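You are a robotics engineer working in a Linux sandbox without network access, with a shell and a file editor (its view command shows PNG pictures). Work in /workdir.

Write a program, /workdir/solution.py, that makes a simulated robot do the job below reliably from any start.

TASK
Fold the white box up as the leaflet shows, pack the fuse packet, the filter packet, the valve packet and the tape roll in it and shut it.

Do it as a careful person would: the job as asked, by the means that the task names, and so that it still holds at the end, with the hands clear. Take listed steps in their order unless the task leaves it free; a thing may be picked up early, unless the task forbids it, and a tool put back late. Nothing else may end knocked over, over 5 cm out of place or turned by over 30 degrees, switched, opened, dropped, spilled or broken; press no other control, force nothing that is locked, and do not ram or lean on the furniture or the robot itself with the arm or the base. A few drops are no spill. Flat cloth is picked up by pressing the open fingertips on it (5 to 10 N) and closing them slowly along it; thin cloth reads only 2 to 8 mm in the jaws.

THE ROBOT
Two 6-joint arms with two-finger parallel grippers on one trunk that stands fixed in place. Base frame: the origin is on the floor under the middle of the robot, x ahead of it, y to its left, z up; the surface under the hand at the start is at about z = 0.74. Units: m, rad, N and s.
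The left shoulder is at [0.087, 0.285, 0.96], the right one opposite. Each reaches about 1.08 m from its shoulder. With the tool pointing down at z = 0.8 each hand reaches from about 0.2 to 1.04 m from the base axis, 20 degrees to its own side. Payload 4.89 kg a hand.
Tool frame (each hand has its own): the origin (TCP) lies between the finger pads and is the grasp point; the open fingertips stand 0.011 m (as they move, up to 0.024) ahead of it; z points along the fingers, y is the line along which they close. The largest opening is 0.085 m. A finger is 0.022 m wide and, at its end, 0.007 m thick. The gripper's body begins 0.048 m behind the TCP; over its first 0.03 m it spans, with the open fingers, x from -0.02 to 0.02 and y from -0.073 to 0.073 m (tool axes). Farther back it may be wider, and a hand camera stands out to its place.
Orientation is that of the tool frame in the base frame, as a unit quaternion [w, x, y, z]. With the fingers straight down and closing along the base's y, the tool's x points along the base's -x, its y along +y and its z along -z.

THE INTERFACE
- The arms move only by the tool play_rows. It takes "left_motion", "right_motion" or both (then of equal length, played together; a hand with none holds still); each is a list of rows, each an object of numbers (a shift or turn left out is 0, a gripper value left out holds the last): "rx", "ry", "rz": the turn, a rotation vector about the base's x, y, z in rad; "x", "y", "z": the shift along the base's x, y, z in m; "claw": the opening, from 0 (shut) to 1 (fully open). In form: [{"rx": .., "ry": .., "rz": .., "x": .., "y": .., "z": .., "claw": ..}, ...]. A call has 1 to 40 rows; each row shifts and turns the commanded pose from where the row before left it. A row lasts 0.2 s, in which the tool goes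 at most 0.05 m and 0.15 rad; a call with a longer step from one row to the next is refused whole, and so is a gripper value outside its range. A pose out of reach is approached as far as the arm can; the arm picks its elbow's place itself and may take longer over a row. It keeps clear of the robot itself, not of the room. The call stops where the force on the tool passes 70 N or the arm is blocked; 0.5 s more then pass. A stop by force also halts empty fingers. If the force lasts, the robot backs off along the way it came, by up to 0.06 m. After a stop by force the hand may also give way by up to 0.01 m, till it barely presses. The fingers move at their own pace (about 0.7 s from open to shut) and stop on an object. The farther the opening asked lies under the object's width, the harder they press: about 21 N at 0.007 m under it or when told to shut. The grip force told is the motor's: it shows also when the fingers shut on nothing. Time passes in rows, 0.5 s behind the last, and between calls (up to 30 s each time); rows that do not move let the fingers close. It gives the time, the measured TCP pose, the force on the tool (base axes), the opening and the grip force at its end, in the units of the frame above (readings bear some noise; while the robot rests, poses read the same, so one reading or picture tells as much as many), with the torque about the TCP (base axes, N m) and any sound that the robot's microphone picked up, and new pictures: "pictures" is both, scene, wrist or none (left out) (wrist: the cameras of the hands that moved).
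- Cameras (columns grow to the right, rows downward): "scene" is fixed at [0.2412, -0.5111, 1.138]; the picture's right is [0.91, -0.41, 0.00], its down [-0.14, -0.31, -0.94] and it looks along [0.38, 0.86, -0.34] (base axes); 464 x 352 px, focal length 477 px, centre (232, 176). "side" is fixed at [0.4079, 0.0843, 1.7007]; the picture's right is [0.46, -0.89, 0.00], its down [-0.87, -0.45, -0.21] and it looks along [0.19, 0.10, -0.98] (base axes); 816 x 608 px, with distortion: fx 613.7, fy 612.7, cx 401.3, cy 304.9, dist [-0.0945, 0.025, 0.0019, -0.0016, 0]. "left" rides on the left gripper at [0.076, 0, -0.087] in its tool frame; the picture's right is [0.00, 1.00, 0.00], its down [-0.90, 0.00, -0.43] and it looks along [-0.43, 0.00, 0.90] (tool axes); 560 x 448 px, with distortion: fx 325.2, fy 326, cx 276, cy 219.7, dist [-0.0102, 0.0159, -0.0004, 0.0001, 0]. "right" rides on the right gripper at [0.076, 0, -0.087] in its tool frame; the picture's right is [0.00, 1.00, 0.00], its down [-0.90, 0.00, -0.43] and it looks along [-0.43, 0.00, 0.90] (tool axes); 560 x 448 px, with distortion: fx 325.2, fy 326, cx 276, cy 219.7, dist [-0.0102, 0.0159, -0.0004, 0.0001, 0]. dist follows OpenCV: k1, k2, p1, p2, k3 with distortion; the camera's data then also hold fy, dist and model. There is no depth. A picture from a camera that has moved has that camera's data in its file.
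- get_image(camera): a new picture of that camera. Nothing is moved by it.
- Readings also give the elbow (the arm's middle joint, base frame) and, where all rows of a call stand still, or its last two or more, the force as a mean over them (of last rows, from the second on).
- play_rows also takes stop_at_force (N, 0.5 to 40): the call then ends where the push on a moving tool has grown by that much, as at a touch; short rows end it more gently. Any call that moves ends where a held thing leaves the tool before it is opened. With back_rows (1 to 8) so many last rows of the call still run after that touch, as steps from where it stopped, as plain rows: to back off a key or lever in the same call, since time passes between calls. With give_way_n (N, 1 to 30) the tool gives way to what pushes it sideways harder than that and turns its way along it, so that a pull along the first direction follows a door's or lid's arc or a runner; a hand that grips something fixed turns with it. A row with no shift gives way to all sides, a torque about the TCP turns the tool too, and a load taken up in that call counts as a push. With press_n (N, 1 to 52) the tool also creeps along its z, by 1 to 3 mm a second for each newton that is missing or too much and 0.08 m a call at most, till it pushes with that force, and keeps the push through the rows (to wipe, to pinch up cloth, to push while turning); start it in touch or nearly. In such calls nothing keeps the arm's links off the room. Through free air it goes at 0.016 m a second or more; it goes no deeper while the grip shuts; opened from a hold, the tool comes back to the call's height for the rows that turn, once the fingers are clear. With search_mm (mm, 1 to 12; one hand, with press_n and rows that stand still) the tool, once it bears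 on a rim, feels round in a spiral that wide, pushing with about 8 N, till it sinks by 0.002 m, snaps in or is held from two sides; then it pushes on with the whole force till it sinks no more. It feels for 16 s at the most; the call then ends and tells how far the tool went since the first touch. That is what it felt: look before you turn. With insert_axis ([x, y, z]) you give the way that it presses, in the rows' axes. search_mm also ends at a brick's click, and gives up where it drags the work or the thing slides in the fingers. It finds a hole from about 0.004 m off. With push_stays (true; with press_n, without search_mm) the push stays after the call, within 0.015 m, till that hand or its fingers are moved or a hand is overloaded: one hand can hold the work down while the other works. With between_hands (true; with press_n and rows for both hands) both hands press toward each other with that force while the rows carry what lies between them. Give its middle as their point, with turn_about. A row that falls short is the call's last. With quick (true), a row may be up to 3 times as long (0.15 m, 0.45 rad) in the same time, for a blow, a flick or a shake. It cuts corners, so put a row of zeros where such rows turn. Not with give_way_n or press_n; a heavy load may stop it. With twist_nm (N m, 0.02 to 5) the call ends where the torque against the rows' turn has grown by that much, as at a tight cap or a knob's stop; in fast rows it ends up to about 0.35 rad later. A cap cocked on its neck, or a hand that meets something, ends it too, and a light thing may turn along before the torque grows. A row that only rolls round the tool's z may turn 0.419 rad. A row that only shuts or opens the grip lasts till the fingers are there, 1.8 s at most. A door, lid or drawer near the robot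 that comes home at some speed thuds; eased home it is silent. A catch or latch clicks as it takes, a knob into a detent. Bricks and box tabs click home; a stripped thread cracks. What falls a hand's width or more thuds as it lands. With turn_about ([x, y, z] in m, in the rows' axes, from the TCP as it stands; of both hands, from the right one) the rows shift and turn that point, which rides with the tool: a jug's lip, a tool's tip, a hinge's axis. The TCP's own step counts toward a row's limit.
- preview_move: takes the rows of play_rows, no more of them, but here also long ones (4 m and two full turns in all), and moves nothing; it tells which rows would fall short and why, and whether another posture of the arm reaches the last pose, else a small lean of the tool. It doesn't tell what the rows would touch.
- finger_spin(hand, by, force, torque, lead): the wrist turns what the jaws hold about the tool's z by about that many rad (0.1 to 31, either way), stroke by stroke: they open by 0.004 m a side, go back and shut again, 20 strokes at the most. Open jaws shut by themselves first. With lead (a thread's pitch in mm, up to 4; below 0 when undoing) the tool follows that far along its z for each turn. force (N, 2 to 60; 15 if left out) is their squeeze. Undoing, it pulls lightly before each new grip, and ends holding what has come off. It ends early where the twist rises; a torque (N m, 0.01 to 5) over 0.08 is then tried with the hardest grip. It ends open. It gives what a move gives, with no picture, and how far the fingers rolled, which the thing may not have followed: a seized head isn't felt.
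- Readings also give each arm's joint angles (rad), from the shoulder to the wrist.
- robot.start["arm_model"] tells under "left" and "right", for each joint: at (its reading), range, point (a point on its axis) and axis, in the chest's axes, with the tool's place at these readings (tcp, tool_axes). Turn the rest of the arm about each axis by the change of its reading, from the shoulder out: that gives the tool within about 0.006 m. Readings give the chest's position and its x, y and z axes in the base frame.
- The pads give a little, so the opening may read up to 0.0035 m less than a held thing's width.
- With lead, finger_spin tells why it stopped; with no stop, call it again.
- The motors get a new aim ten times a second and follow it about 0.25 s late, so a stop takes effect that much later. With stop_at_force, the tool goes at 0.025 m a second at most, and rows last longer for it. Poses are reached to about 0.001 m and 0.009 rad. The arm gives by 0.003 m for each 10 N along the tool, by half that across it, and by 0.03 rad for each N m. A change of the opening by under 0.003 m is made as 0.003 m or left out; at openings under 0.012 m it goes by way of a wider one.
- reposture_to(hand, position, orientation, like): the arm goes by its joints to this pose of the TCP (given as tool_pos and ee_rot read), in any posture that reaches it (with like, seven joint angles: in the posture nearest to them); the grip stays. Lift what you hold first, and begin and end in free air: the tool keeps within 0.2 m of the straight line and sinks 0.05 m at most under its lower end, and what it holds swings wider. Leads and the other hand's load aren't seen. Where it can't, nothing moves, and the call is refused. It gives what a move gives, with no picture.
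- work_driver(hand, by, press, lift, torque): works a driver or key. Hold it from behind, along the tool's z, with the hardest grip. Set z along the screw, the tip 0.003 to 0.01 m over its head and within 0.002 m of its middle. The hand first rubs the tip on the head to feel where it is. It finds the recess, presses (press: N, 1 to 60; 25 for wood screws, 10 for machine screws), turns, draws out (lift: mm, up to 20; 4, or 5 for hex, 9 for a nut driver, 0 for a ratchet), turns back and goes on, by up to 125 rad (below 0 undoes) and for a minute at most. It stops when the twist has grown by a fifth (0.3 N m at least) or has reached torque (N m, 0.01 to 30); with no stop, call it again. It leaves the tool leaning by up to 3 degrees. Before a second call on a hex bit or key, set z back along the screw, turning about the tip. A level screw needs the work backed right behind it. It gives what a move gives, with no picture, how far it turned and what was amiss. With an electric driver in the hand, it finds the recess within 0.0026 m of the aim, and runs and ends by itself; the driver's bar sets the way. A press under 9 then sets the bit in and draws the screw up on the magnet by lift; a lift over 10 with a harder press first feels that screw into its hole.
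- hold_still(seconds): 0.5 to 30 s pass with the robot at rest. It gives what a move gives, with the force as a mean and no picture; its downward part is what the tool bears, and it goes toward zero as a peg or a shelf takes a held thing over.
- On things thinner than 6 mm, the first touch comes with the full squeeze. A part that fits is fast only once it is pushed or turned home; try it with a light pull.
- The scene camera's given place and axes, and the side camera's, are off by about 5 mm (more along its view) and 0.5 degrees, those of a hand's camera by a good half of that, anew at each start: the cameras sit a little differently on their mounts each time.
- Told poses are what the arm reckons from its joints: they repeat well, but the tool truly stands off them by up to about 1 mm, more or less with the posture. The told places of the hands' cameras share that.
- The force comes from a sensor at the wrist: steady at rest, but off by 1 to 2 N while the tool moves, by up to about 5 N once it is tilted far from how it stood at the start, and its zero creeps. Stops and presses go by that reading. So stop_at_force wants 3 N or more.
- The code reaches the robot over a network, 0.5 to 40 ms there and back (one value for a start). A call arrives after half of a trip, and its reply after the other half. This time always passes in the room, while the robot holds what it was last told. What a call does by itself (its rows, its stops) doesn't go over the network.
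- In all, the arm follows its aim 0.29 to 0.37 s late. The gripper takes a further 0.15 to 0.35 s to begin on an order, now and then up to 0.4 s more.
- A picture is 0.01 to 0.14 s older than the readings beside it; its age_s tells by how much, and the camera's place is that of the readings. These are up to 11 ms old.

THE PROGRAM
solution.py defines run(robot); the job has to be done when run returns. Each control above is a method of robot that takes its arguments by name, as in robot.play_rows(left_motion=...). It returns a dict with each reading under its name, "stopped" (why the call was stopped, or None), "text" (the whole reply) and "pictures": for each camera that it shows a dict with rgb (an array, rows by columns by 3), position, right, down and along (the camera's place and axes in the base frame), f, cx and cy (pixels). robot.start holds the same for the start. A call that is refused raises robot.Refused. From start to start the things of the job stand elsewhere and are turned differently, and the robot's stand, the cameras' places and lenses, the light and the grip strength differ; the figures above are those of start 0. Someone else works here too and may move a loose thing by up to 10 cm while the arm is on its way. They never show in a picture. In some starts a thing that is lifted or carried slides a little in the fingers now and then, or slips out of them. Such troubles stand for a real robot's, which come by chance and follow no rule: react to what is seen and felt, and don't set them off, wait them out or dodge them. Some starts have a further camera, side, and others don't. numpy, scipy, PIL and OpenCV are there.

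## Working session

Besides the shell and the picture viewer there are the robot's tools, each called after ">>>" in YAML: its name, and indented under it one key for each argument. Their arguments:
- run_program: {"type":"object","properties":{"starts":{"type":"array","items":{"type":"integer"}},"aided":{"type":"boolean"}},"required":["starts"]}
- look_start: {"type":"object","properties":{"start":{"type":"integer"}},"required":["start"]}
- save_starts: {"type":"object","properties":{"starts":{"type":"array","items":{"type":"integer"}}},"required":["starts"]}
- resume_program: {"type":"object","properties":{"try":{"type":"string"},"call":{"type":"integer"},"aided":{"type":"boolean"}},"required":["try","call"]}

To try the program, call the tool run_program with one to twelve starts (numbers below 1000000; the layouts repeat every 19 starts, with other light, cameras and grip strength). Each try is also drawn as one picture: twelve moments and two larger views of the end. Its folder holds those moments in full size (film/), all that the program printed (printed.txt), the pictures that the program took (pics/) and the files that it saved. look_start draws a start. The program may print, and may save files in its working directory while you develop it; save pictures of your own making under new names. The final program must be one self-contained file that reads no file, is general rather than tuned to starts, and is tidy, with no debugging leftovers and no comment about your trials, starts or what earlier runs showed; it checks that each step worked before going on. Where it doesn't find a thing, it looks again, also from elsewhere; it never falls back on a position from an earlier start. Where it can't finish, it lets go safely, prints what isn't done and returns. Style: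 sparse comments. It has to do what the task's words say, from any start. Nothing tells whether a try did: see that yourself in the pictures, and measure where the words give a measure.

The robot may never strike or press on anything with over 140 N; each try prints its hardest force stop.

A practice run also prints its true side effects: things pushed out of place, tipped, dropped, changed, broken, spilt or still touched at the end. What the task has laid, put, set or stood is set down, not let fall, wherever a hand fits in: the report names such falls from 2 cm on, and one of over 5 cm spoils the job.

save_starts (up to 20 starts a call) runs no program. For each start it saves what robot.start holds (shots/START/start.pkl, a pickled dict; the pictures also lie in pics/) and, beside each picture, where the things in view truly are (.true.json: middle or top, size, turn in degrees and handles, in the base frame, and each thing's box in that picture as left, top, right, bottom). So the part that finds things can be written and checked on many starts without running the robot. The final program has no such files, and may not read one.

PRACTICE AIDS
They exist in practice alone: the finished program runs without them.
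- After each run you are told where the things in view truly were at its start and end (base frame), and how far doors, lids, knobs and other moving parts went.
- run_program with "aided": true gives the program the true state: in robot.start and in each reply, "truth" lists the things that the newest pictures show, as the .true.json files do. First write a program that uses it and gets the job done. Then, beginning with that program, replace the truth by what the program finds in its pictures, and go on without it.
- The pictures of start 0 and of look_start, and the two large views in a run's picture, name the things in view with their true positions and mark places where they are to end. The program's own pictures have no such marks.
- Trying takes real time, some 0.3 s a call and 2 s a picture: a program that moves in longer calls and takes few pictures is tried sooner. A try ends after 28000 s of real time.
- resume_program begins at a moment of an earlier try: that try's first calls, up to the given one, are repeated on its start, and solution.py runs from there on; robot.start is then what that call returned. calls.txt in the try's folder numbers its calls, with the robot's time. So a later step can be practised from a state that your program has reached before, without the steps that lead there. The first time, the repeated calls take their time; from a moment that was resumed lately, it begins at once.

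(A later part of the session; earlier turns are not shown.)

View /workdir/v/side0.jpg

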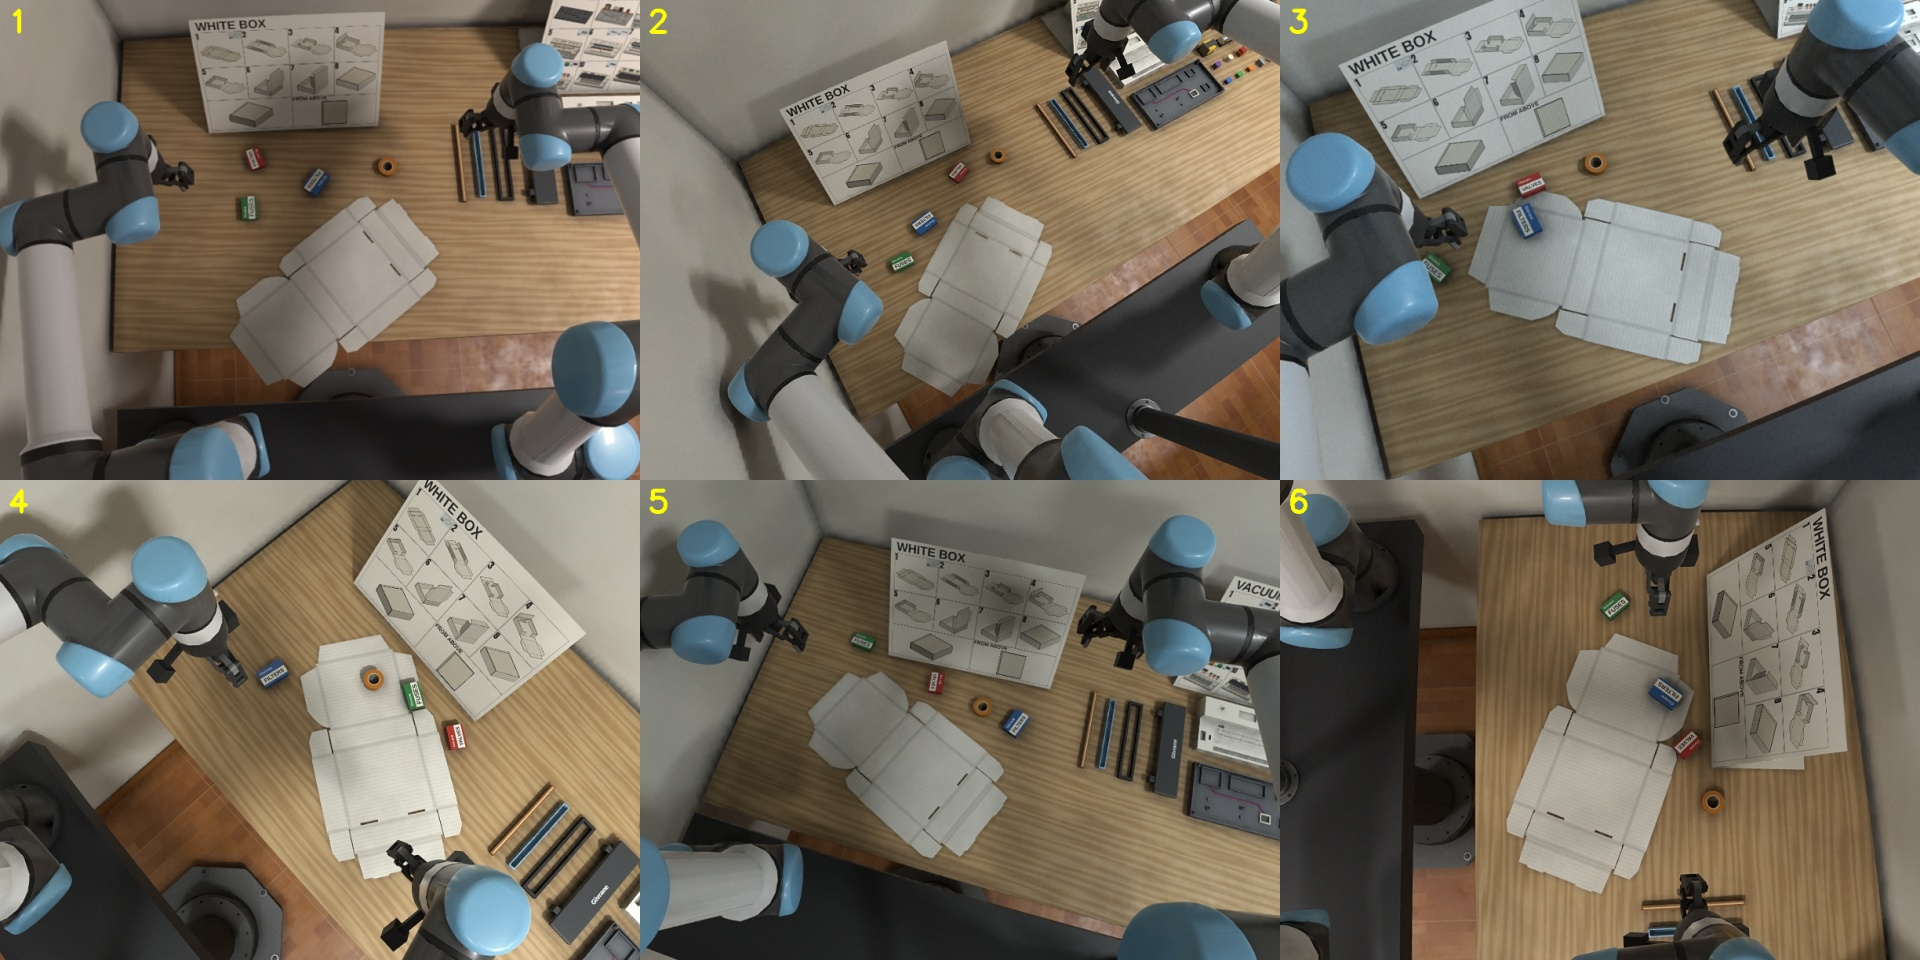

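View /workdir/v/side1.jpg

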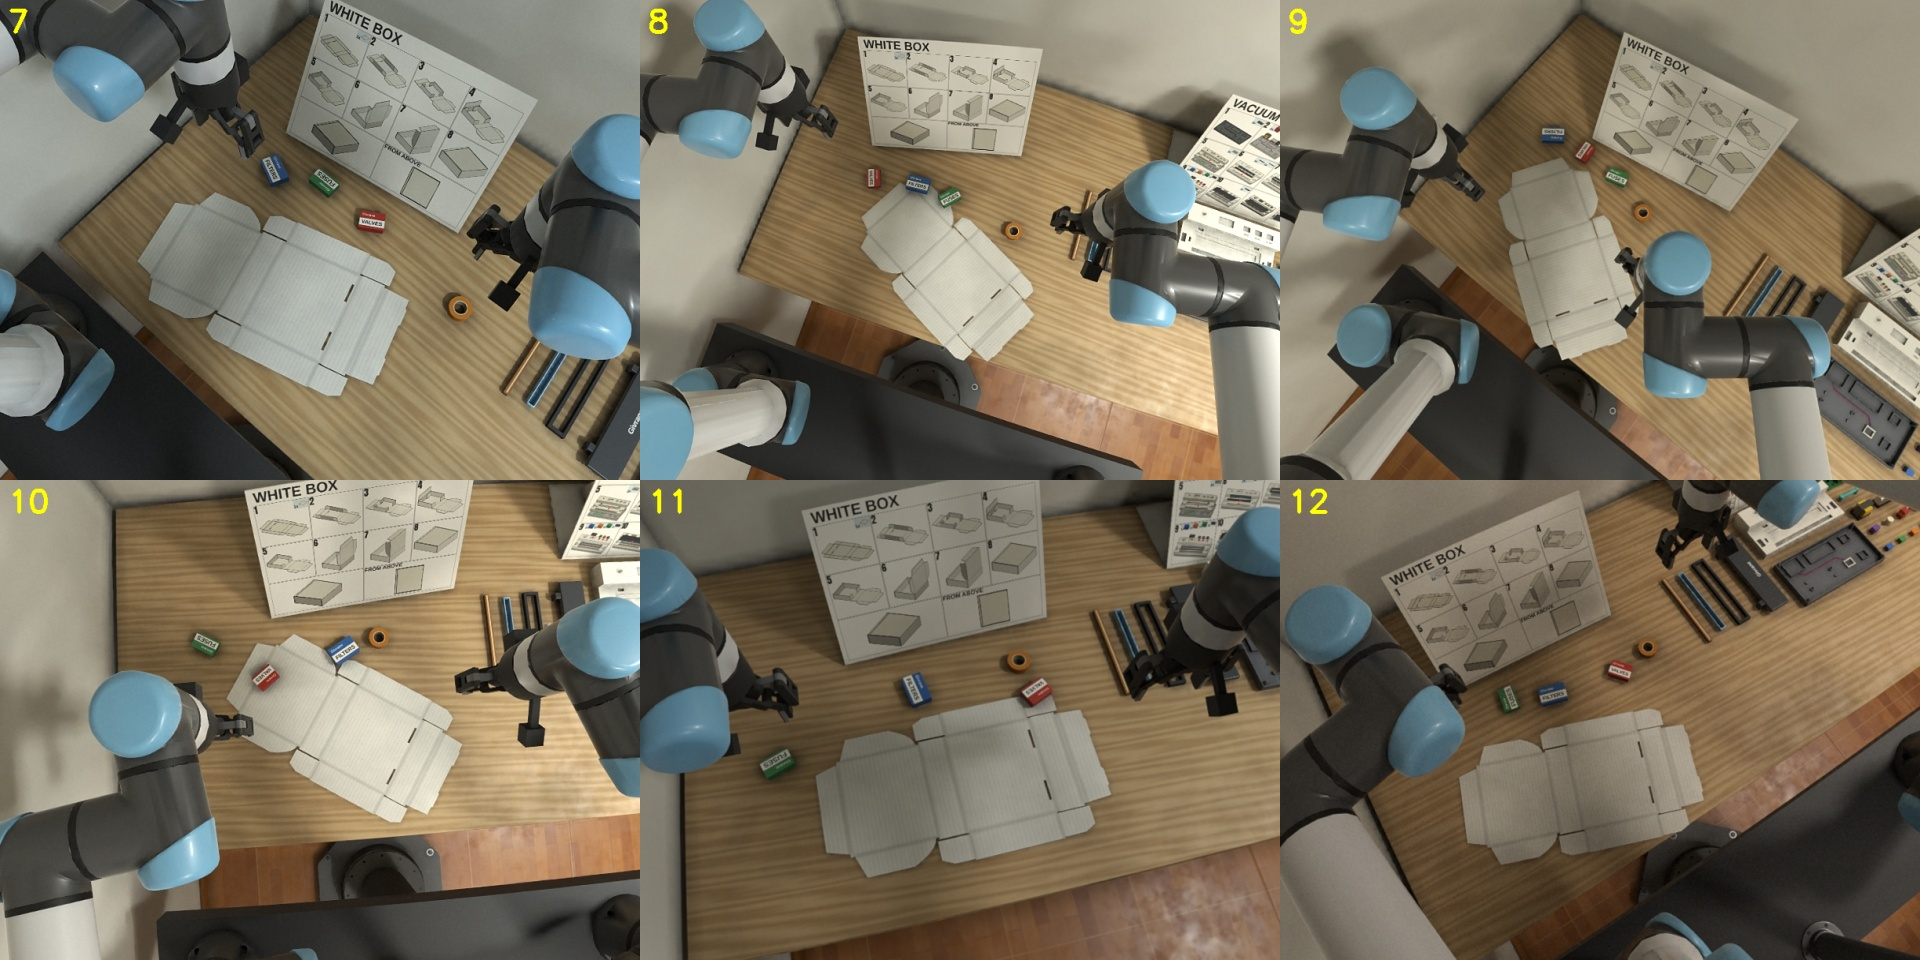

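View /workdir/v/side2.jpg

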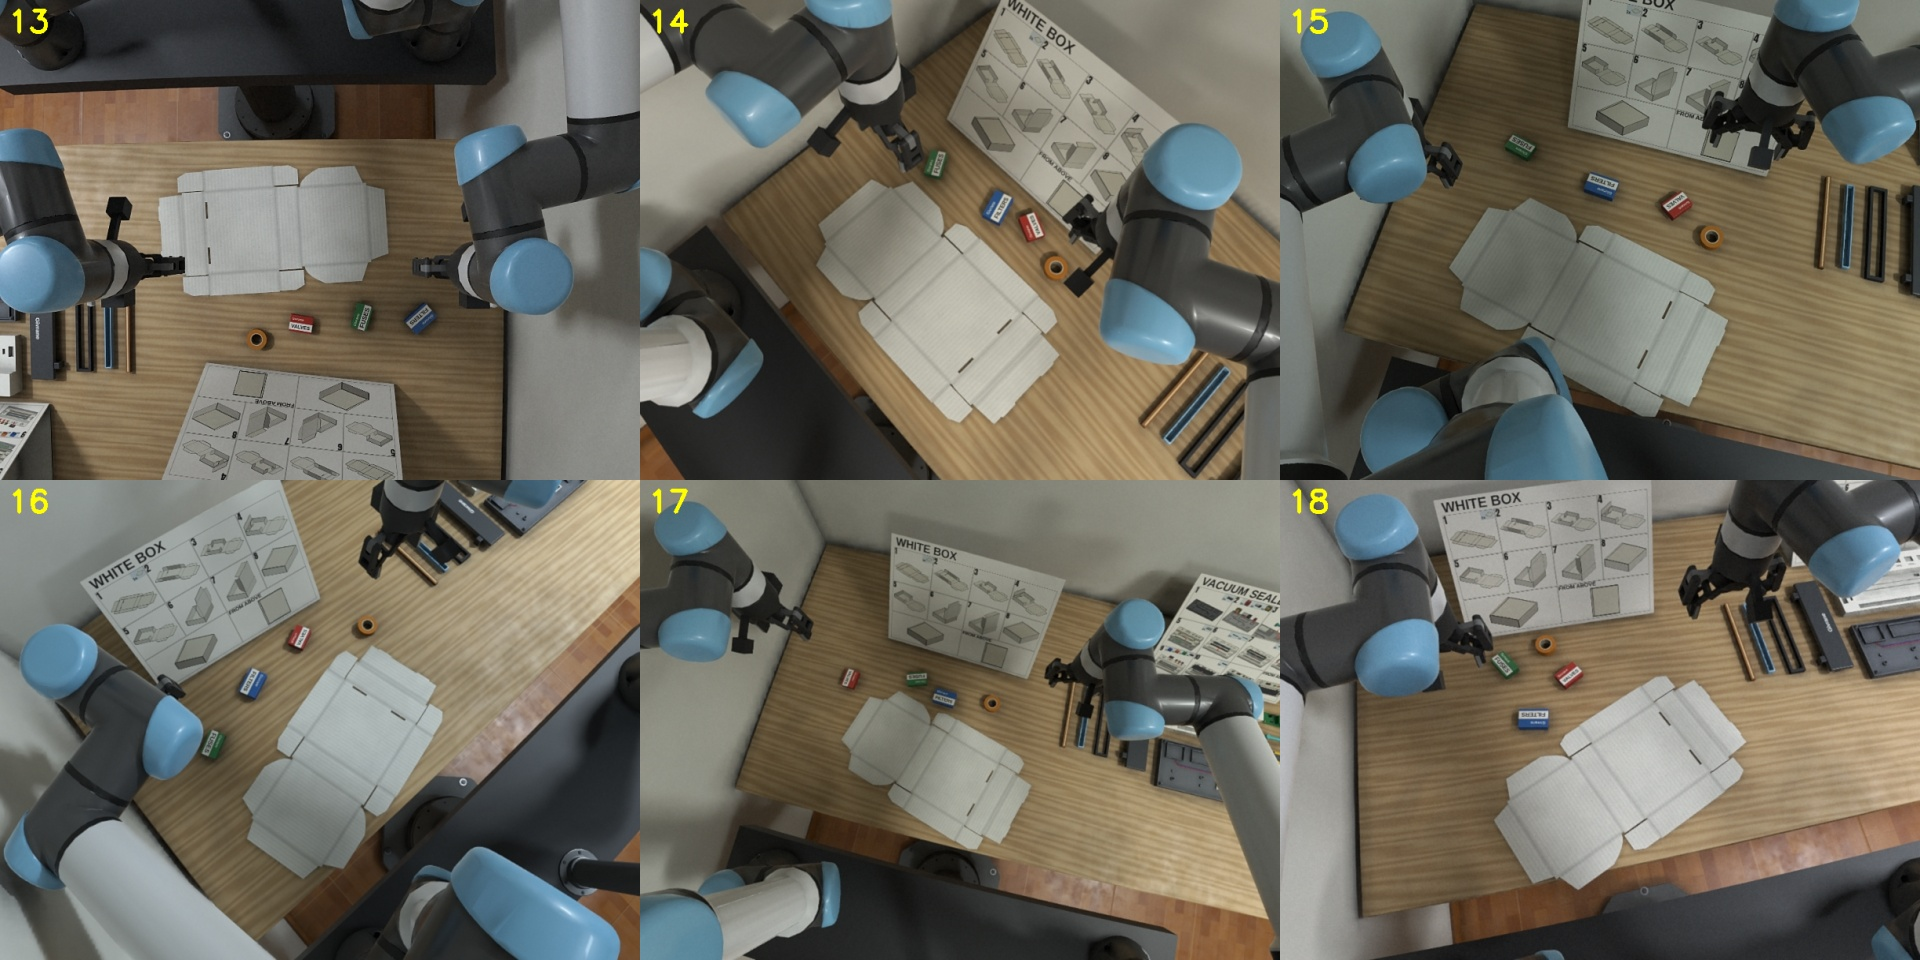

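```bash
cd /workdir; cat > solution.py <<'E'
import numpy as np, cv2, json
from scipy.spatial.transform import Rotation as Rot

def qR(q): return Rot.from_quat([q[1],q[2],q[3],q[0]])
DOWN=Rot.from_matrix(np.diag([-1.,1,-1]))
class B:
    def __init__(s,robot):
        s.r=robot; s.last=robot.start
        s.p={h:np.array(robot.start[h+'_tool_pos']) for h in('left','right')}
        s.R={h:qR(robot.start[h+'_ee_rot']) for h in('left','right')}
    def go(s,h,p,R,claw=None,**kw):
        d=np.array(p)-s.p[h]; rv=(R*s.R[h].inv()).as_rotvec()
        n=int(max(1,np.ceil(np.linalg.norm(d)/0.04),np.ceil(np.linalg.norm(rv)/0.14)))
        row=dict(zip(['x','y','z','rx','ry','rz'],[float(v) for v in list(d/n)+list(rv/n)]))
        if claw is not None: row['claw']=claw
        s.last=s.r.play_rows(**{h+'_motion':[row]*n},**kw)
        s.p[h]=np.array(p,float); s.R[h]=R
        print(s.last['text'])
        return s.last
def run(robot):
    b=B(robot)
    print(robot.start.keys())
    print([x for x in dir(robot) if not x.startswith('_')])
    b.go('right',[0.5,-0.25,1.0],DOWN)
    for y in (0.33,0.18):
        b.go('left',[0.68,y,0.93],Rot.from_euler('y',-40,degrees=True)*DOWN)
        robot.get_image(camera='left')
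    b.go('left',[0.6,0.2,1.0],DOWN)
    b.go('left',[0.56,0.08,0.84],Rot.from_euler('y',15,degrees=True)*DOWN)
    robot.get_image(camera='left')
    b.go('left',[0.54,0.34,0.84],Rot.from_euler('y',15,degrees=True)*DOWN)
    robot.get_image(camera='left')
    b.go('left',[0.40,0.06,0.78],DOWN,claw=0)
    r=robot.get_image(camera='left')
    print(r.keys())
    robot.get_image(camera='scene')
E
```

```text
(no output)
```

>>> run_program:
  starts: [0]
  aided: true

```text
start 0: the program ran to its end; ended at 13 s after 13 calls; force stops 0; side effects: none; picture: runs/002_start0/film.png
truly, at the start (base frame, m): white box middle [0.522, 0.152, 0.741], turned 6.0 degrees; fuse packet middle [0.692, 0.445, 0.748], turned 167.0 degrees; white box inside top [0.522, 0.154, 0.743], turned 6.0 degrees; filter packet middle [0.735, 0.221, 0.749], turned -12.0 degrees; valve packet middle [0.734, 0.082, 0.749], turned -7.0 degrees; tape roll middle [0.668, -0.051, 0.748], turned -104.0 degrees; white box inner wall middle [0.538, -0.007, 0.741], turned to 0.0 degrees (shut 90.0, open 0.0); white box wall top middle [0.535, 0.02, 0.741], turned to -0.0 degrees (shut 90.0, open 0.0); white box lid middle [0.502, 0.357, 0.741], turned to 0.0 degrees (shut 90.0, open 0.0); white box front wall middle [0.532, 0.047, 0.741], turned to -0.0 degrees (shut 90.0, open 0.0); white box lid flap middle [0.493, 0.453, 0.741], turned to 0.0 degrees (shut 90.0, open 0.0); white box right lid wing middle [0.607, 0.371, 0.741], turned to 0.0 degrees (shut 90.0, open 0.0); white box back wall middle [0.512, 0.257, 0.741], turned to -0.0 degrees (shut 90.0, open 0.0); white box left lid wing middle [0.397, 0.35, 0.741], turned to 0.0 degrees (shut 90.0, open 0.0);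 white box right front ear middle [0.647, 0.056, 0.741], turned to -0.0 degrees (shut 90.0, open 0.0); white box left front ear middle [0.417, 0.034, 0.741], turned to -0.0 degrees (shut 90.0, open 0.0)
truly, at the end (base frame, m): white box middle [0.522, 0.152, 0.741], turned 6.0 degrees; fuse packet middle [0.692, 0.445, 0.748], turned 167.0 degrees; white box inside top [0.522, 0.154, 0.743], turned 6.0 degrees; filter packet middle [0.735, 0.221, 0.749], turned -12.0 degrees; valve packet middle [0.734, 0.082, 0.749], turned -7.0 degrees; tape roll middle [0.668, -0.051, 0.748], turned -104.0 degrees; white box left front ear middle [0.417, 0.034, 0.741], turned to -0.0 degrees (shut 90.0, open 0.0); white box left side middle [0.407, 0.141, 0.741], turned to 0.0 degrees (shut 90.0, open 0.0); white box front wall middle [0.532, 0.047, 0.741], turned to -0.0 degrees (shut 90.0, open 0.0); white box wall top middle [0.535, 0.02, 0.741], turned to -0.0 degrees (shut 90.0, open 0.0); white box inner wall middle [0.538, -0.007, 0.741], turned to 0.0 degrees (shut 90.0, open 0.0); white box left back ear middle [0.397, 0.246, 0.741], turned to 0.0 degrees (shut 90.0, open 0.0); white box back wall middle [0.512, 0.257, 0.741], turned to -0.0 degrees (shut 90.0, open 0.0); white box right front ear middle [0.647, 0.056, 0.741], turned to -0.0 degrees (shut 90.0, open 0.0); white box right side middle [0.637, 0.163, 0.741], turned to 0.0 degrees (shut 90.0, open 0.0); white box left lid wing middle [0.397, 0.35, 0.741], turned to 0.0 degrees (shut 90.0, open 0.0)
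truly, parts that move: white box inner wall turns from 90 (shut) to 0 (open) degrees: 0 at the start, 0 to 0 on the way, 0 at the end; white box wall top turns from 90 (shut) to 0 (open) degrees: -0 at the start, -0 to -0 on the way, -0 at the end; white box lid turns from 90 (shut) to 0 (open) degrees: 0 at the start, 0 to 0 on the way, 0 at the end; white box front wall turns from 90 (shut) to 0 (open) degrees: -0 at the start, -0 to -0 on the way, -0 at the end; white box lid flap turns from 90 (shut) to 0 (open) degrees: 0 at the start, 0 to 0 on the way, 0 at the end; white box right lid wing turns from 90 (shut) to 0 (open) degrees: 0 at the start, 0 to 0 on the way, 0 at the end; white box back wall turns from 90 (shut) to 0 (open) degrees: -0 at the start, -0 to -0 on the way, -0 at the end; white box left lid wing turns from 90 (shut) to 0 (open) degrees: 0 at the start, 0 to 0 on the way, 0 at the end
axes: [[1.0, 0.0, 0.0], [0.0, 1.0, 0.0], [0.0, 0.0, 1.0]]
clock: 8.4
left_tool_pos: [0.5598, 0.0798, 0.8398]
left_ee_rot: [-0.131, 0.0, 0.991, 0.001]
left_contact_force: [-0.1, 0.4, -0.8]
left_ft_torque: [-0.03, 0.01, 0.01]
left_opening: 0.0851
left_grasp_force: 0.0
left_joint angles: [0.339, 0.557, 0.0, 1.618, 1.925, 1.485, 0.328]
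left_elbow: [0.2699, 0.3391, 1.321]
right_tool_pos: [0.4996, -0.25, 1.0003]
right_ee_rot: [0.0, 0.0, 1.0, 0.0]
right_contact_force: [-0.1, 1.0, -0.1]
right_ft_torque: [-0.14, -0.02, 0.0]
right_opening: 0.0851
right_grasp_force: 0.1
right_joint angles: [0.082, -0.031, 0.0, 1.974, 1.944, 1.571, 0.08]
right_elbow: [0.0459, -0.4141, 1.3851]
left joints allow a turn about the tool's z of: [3.316, -2.618]
chest position: [-0.0, -0.0001, 0.9598]
chest axes: [[1.0, -0.0001, 0.0001], [0.0001, 1.0, 0.0], [-0.0001, 0.0, 1.0]]
clock: 10.5
left_tool_pos: [0.5396, 0.3399, 0.8397]
left_ee_rot: [-0.13, 0.001, 0.991, -0.002]
left_contact_force: [-0.2, 0.1, -0.1]
left_ft_torque: [0.01, -0.03, 0.01]
left_opening: 0.0851
left_grasp_force: 0.0
left_joint angles: [-0.103, 0.342, 0.0, 1.958, 2.039, 1.593, -0.099]
left_elbow: [0.2019, 0.428, 1.36]
right_tool_pos: [0.4998, -0.2499, 1.0002]
right_ee_rot: [0.0, 0.0, 1.0, 0.0]
right_contact_force: [-0.2, 0.6, 0.1]
right_ft_torque: [-0.08, -0.03, 0.01]
right_opening: 0.0851
right_grasp_force: 0.0
right_joint angles: [0.08, -0.031, 0.0, 1.974, 1.944, 1.571, 0.08]
right_elbow: [0.0459, -0.4141, 1.3851]
left joints allow a turn about the tool's z of: [2.967, -3.142]
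chest position: [0.0001, -0.0001, 0.9598]
chest axes: [[1.0, 0.0001, 0.0], [-0.0001, 1.0, 0.0], [0.0, 0.0, 1.0]]
clock: 12.7
left_tool_pos: [0.3992, 0.0591, 0.7797]
left_ee_rot: [-0.001, -0.001, 1.0, 0.002]
left_contact_force: [0.4, 0.2, 0.0]
left_ft_torque: [-0.03, 0.05, -0.01]
left_opening: 0.0
left_grasp_force: 17.3
left_joint angles: [0.545, 0.4, 0.0, 2.169, 2.566, 1.574, 0.545]
left_elbow: [0.1981, 0.3289, 1.352]
right_tool_pos: [0.4998, -0.2499, 1.0001]
right_ee_rot: [0.0, 0.0, 1.0, 0.0]
right_contact_force: [-1.0, 0.0, 0.1]
right_ft_torque: [0.0, -0.15, 0.01]
right_opening: 0.0851
right_grasp_force: 0.1
right_joint angles: [0.082, -0.03, 0.0, 1.974, 1.943, 1.571, 0.08]
right_elbow: [0.0459, -0.4141, 1.3851]
left joints allow a turn about the tool's z of: [3.491, -2.443]
chest position: [0.0002, -0.0001, 0.9598]
chest axes: [[1.0, 0.0, -0.0001], [0.0, 1.0, 0.0], [0.0001, 0.0, 1.0]]
dict_keys(['stopped', 'text', 'taken', 'truth', 'pictures'])
```

```bash
cd /workdir; ls -R runs/002_start0 | head -80; head -5 runs/002_start0/printed.txt; cat runs/002_start0/calls.txt | cut -c1-200; python3 - <<'E'
import cv2,glob,numpy as np
f=sorted(glob.glob('runs/002_start0/pics/*.png'));print(f)
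ims=[cv2.imread(x) for x in f if 'left' in x and '000' not in x]
cv2.imwrite('v/a.png',np.hstack([cv2.resize(i,None,fx=1.75,fy=1.75,interpolation=cv2.INTER_CUBIC) for i in ims[:2]]))
cv2.imwrite('v/b.png',np.hstack(ims[2:]))
E
```

```text
runs/002_start0:
calls.txt
film
film.png
pics
printed.txt
solution.py

runs/002_start0/film:
00_0s.png
01_0s.png
02_7s.png
03_7s.png
04_7s.png
05_13s.png
06_13s.png
07_13s.png
08_13s.png
09_13s.png
10_13s.png
11_13s.png

runs/002_start0/pics:
000_left.json
000_left.png
000_right.json
000_right.png
000_scene.json
000_scene.png
000_side.json
000_side.png
003_left.json
003_left.png
005_left.json
005_left.png
009_left.json
009_left.png
011_left.json
011_left.png
014_left.json
014_left.png
015_scene.json
015_scene.png
dict_keys(['stopped', 'text', 'clock', 'left_tool_pos', 'left_ee_rot', 'left_contact_force', 'left_ft_torque', 'left_opening', 'left_grasp_force', 'left_joint angles', 'left_elbow', 'right_tool_pos', 'right_ee_rot', 'right_contact_force', 'right_ft_torque', 'right_opening', 'right_grasp_force', 'right_joint angles', 'right_elbow', 'chest position', 'chest axes', 'truth', 'pictures', 'arm_model'])
['Refused', 'start']
clock: 1.7
left_tool_pos: [0.5144, 0.3742, 1.0631]
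left_ee_rot: [0.0, -0.001, 1.0, 0.0]
1 1.7 s play_rows
2 3.5 s play_rows
3 3.5 s get_image
4 5.0 s play_rows
5 5.0 s get_image
6 6.6 s play_rows
7 8.4 s play_rows
8 8.5 s get_image
9 10.5 s play_rows
10 10.5 s get_image
11 12.7 s play_rows
12 12.8 s get_image
13 12.8 s get_image
['runs/002_start0/pics/000_left.png', 'runs/002_start0/pics/000_right.png', 'runs/002_start0/pics/000_scene.png', 'runs/002_start0/pics/000_side.png', 'runs/002_start0/pics/003_left.png', 'runs/002_start0/pics/005_left.png', 'runs/002_start0/pics/009_left.png', 'runs/002_start0/pics/011_left.png', 'runs/002_start0/pics/014_left.png', 'runs/002_start0/pics/015_scene.png']
```

View /workdir/v/a.png

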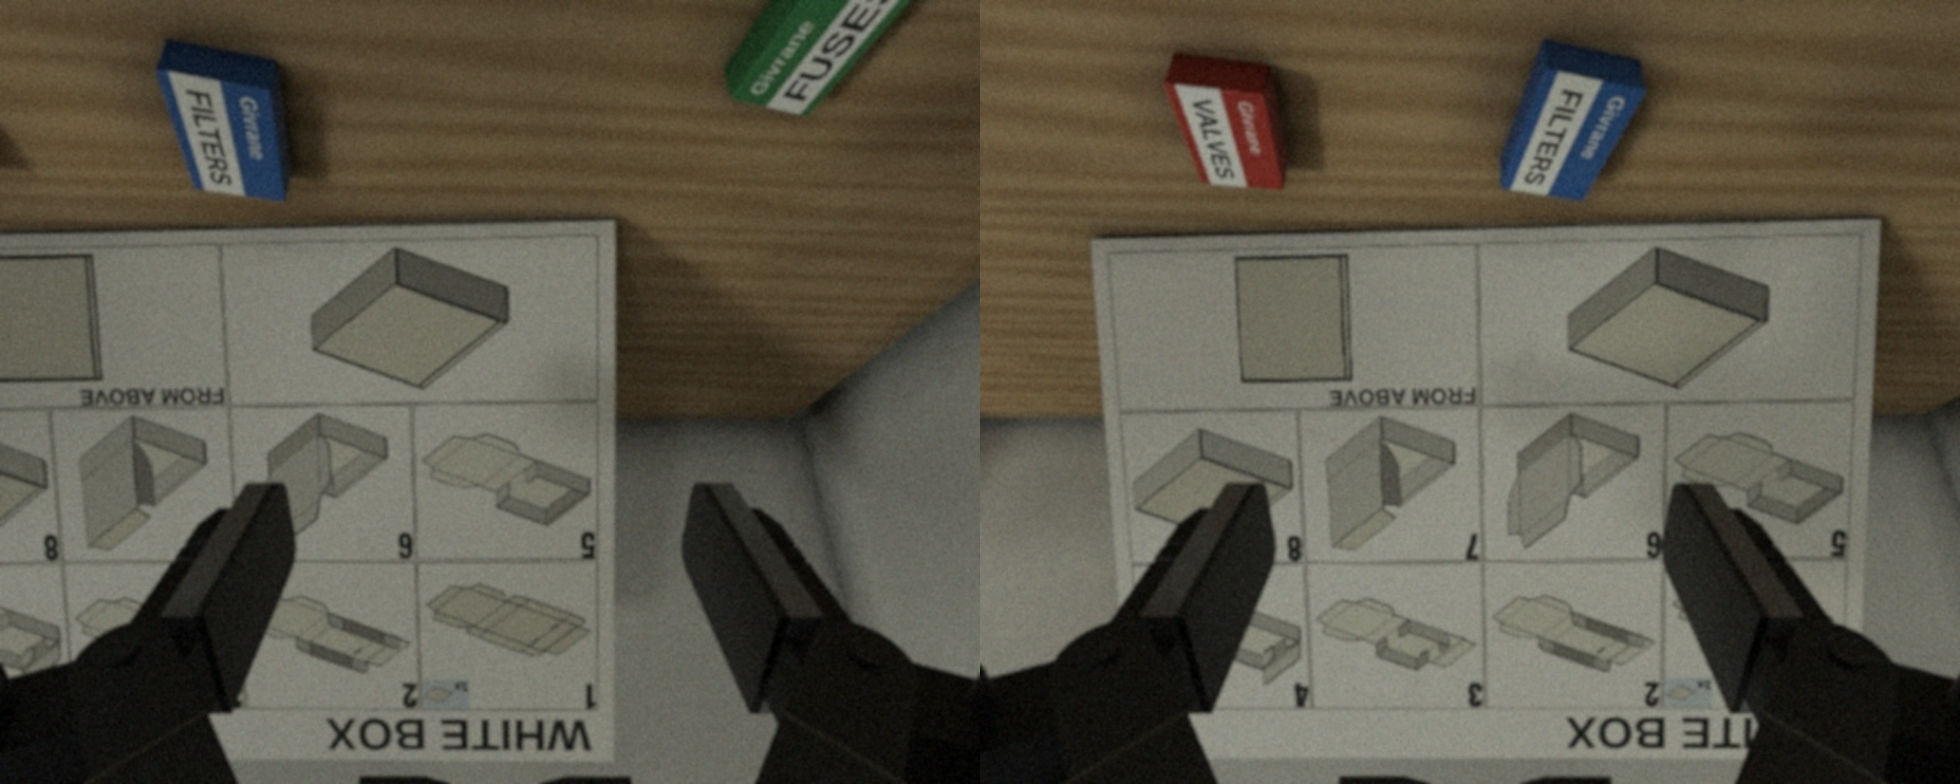

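View /workdir/v/b.png

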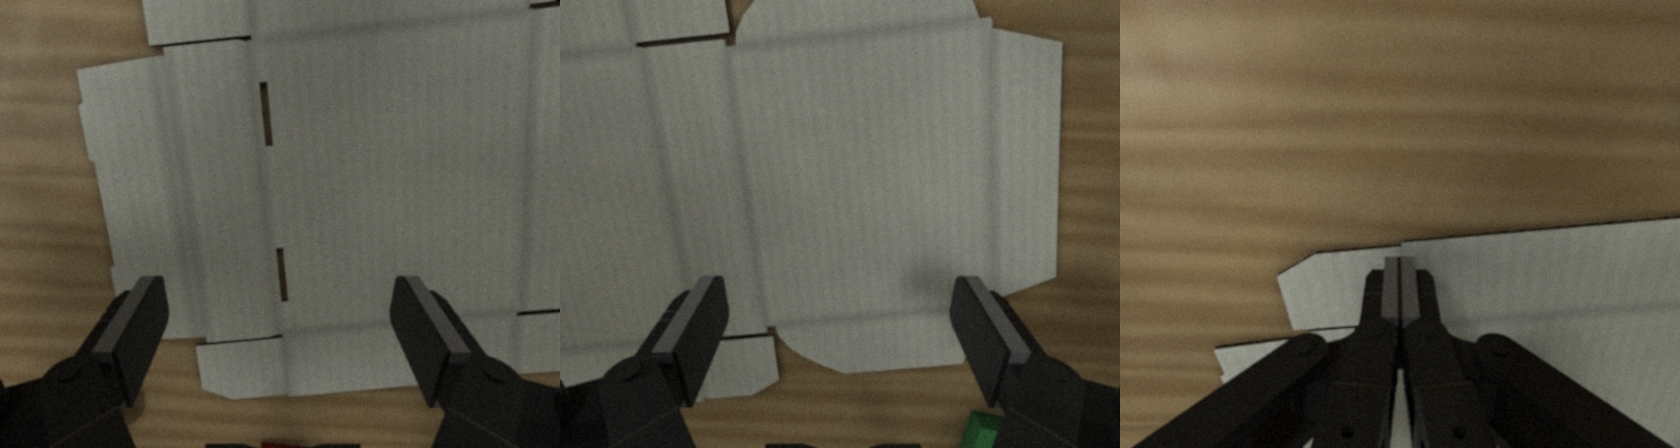

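View /workdir/runs/002_start0/film.png

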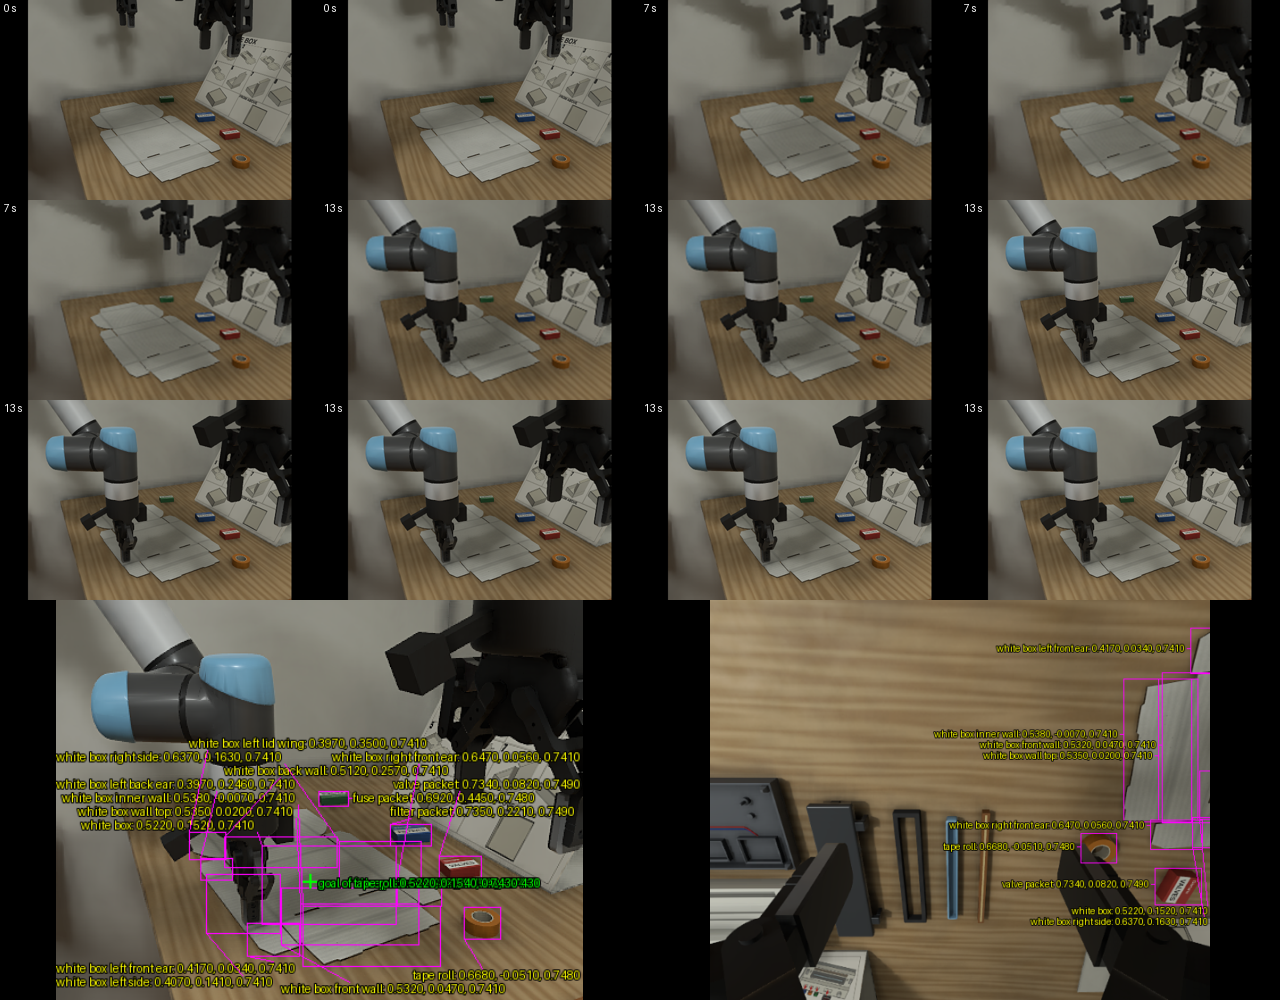

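```bash
cd /workdir; python3 - <<'E'
import json,pickle,os,numpy as np,cv2,collections
acc=collections.defaultdict(list)
for i in range(19):
    th={}
    for c in ['scene','right','left','side']:
        for t in json.load(open(f'shots/{i}/pics/000_{c}.true.json'))['things']: th[t['name']]=t
    c=np.array(th['white box']['centre'])
    d=np.array(th['white box lid flap']['pivot'])-np.array(th['white box inner wall']['pivot']) if 'white box lid flap' in th and 'white box inner wall' in th else None
    a=np.arctan2(d[1],d[0])-np.pi/2 if d is not None else np.radians(th['white box']['yaw'])
    R=np.array([[np.cos(a),np.sin(a),0],[-np.sin(a),np.cos(a),0],[0,0,1]])
    for n,t in th.items():
        if 'pivot' in t:
            acc[n].append(np.r_[R@(np.array(t['pivot'])-c),R@(np.array(t['centre'])-c),R@(np.array(t['handles'][0])-c) if 'handles' in t else [0,0,0],R@t['axis']/1000])
for n,v in acc.items():
    v=np.array(v)*1000
    print(f'{n:28s}',len(v),np.round(v.mean(0),1).tolist(),np.round(v.std(0).max(),1))
E
python3 - <<'E'
import cv2,numpy as np
a=cv2.imread('/workdir/runs/002_start0/pics/003_left.png')[::-1,::-1]
b=cv2.imread('/workdir/runs/002_start0/pics/005_left.png')[::-1,::-1]
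s=cv2.imread('/workdir/shots/3/pics/000_side.png')
cv2.imwrite('/workdir/v/a.png',cv2.resize(s[0:260,60:430],None,fx=4,fy=4,interpolation=cv2.INTER_CUBIC))
E
```

```text
white box inner wall         14 [0.1, -136.4, 0.0, 0.2, -160.0, 0.0, 0.2, -175.8, 0.0, -1.0, -0.0, 0.0] 0.6
white box wall top           14 [0.2, -129.6, 0.0, 0.2, -133.2, 0.0, 0.0, 0.0, 0.0, -1.0, -0.0, 0.0] 0.6
white box lid                16 [-0.1, 129.6, -0.1, -0.1, 206.2, -0.1, 0.0, 0.0, 0.0, 1.0, 0.0, 0.0] 0.7
white box front wall         13 [0.2, -81.5, 0.0, 0.1, -105.7, 0.0, 0.0, 0.0, 0.0, -1.0, -0.0, 0.0] 0.4
white box lid flap           15 [-0.1, 282.6, -0.1, -0.1, 302.1, -0.1, -0.2, 314.6, -0.1, 1.0, 0.0, 0.0] 0.7
white box right lid wing     14 [86.7, 206.5, -0.1, 105.2, 209.6, -0.1, 118.8, 220.5, -0.1, 0.0, -1.0, 0.0] 0.8
white box back wall          8 [-0.2, 81.6, 0.0, -0.1, 105.8, 0.0, 0.0, 0.0, 0.0, 1.0, 0.0, 0.0] 0.5
white box left lid wing      9 [-87.3, 206.1, 0.0, -105.4, 209.1, 0.0, -119.2, 220.3, 0.0, 0.0, 1.0, 0.0] 0.6
white box right front ear    17 [116.3, -78.0, 0.0, 115.6, -107.4, 0.0, 111.5, -130.1, 0.0, -1.0, -0.0, 0.0] 0.5
white box left front ear     6 [-116.2, -78.4, 0.0, -115.4, -107.6, 0.2, -105.7, -130.4, 0.2, -1.0, -0.0, 0.0] 0.7
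white box right back ear     9 [116.3, 78.5, 0.0, 115.4, 105.4, 0.0, 111.2, 125.9, 0.0, 1.0, 0.0, 0.0] 0.7
white box right side         14 [91.7, 0.1, 0.0, 115.8, 0.0, 0.0, 0.0, 0.0, 0.0, -0.0, -1.0, 0.0] 0.6
white box left back ear      5 [-116.0, 78.1, 0.0, -115.4, 105.1, 0.0, -105.6, 125.6, 0.0, 1.0, -0.0, 0.0] 0.7
white box left side          2 [-91.6, -0.2, 0.0, -115.7, -0.2, 0.0, 0.0, 0.0, 0.0, 0.0, 1.0, 0.0] 0.6
```

View /workdir/v/a.png

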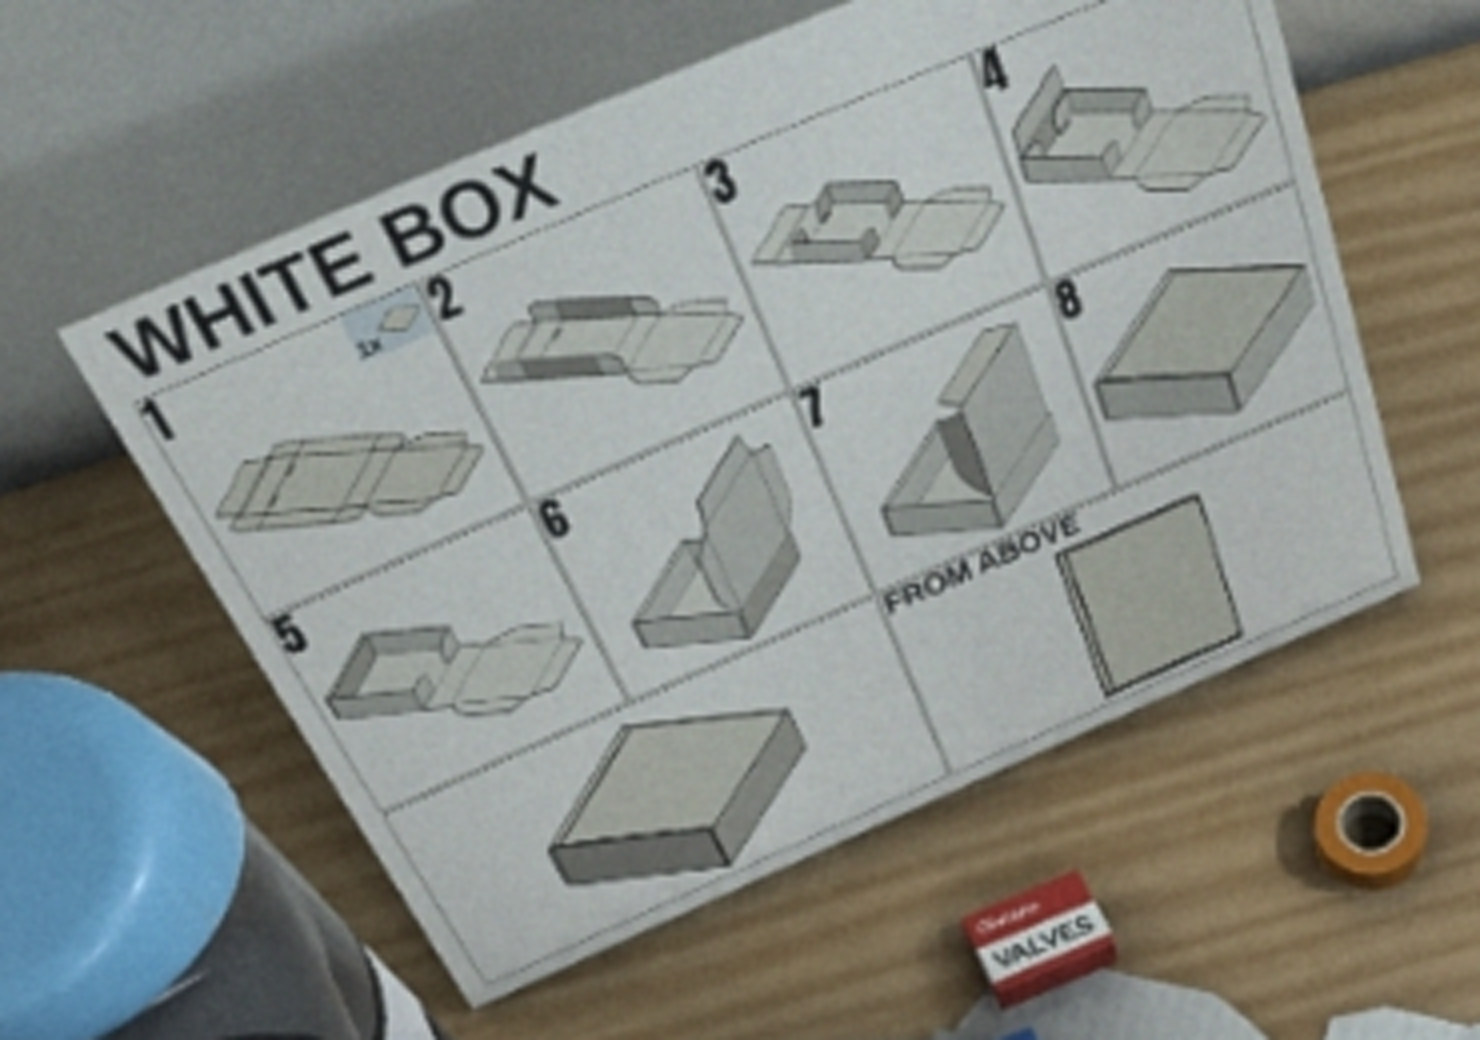

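```bash
cd /workdir; cat > dev.py <<'E'
import numpy as np, cv2, json
def load(path):
    c=json.load(open(path.replace('.png','.json'))); c['rgb']=cv2.imread(path)[:,:,::-1].copy(); return c
def project(c,P):
    P=np.asarray(P,float); d=P-np.array(c['position'])
    z=d@np.array(c['along']); x=d@np.array(c['right'])/z; y=d@np.array(c['down'])/z
    k1,k2,p1,p2,k3=c.get('dist',[0]*5); r2=x*x+y*y; g=1+r2*(k1+r2*(k2+r2*k3))
    xd=x*g+2*p1*x*y+p2*(r2+2*x*x); yd=y*g+p1*(r2+2*y*y)+2*p2*x*y
    return np.stack([c['cx']+c['f']*xd,c['cy']+c.get('fy',c['f'])*yd],-1)
def ortho(c,ctr,yaw,u=(-160,160),v=(-210,350),s=3,z=0.743):
    U,V=np.meshgrid(np.arange(u[0],u[1],1/s),np.arange(v[0],v[1],1/s),indexing='ij')
    P=np.stack([ctr[0]+(U*np.cos(yaw)-V*np.sin(yaw))/1000,ctr[1]+(U*np.sin(yaw)+V*np.cos(yaw))/1000,U*0+z],-1)
    m=project(c,P).astype(np.float32)
    return cv2.remap(c['rgb'],m[...,0],m[...,1],cv2.INTER_CUBIC)
E
python3 - <<'E'
from dev import *
out=[]
for f in ['009_left','011_left']:
    c=load(f'runs/002_start0/pics/{f}.png')
    o=ortho(c,(0.522,0.152),np.radians(6.2))
    out.append(o)
o=out[0].copy(); o[:,(210+90)*3:]=out[1][:,(210+90)*3:]
o=np.clip(o*1.6,0,255).astype(np.uint8)
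for v in range(-200,350,20):
    cv2.line(o,((v+210)*3,0),((v+210)*3,o.shape[0]),(255,0,0),1); cv2.putText(o,str(v),((v+210)*3,15),0,0.5,(255,255,0),1)
for u in range(-160,160,20):
    cv2.line(o,(0,(u+160)*3),(o.shape[1],(u+160)*3),(255,0,0),1); cv2.putText(o,str(u),(0,(u+160)*3),0,0.5,(255,255,0),1)
cv2.imwrite('v/a.png',o[:,:,::-1])
E
```

```text
(no output)
```

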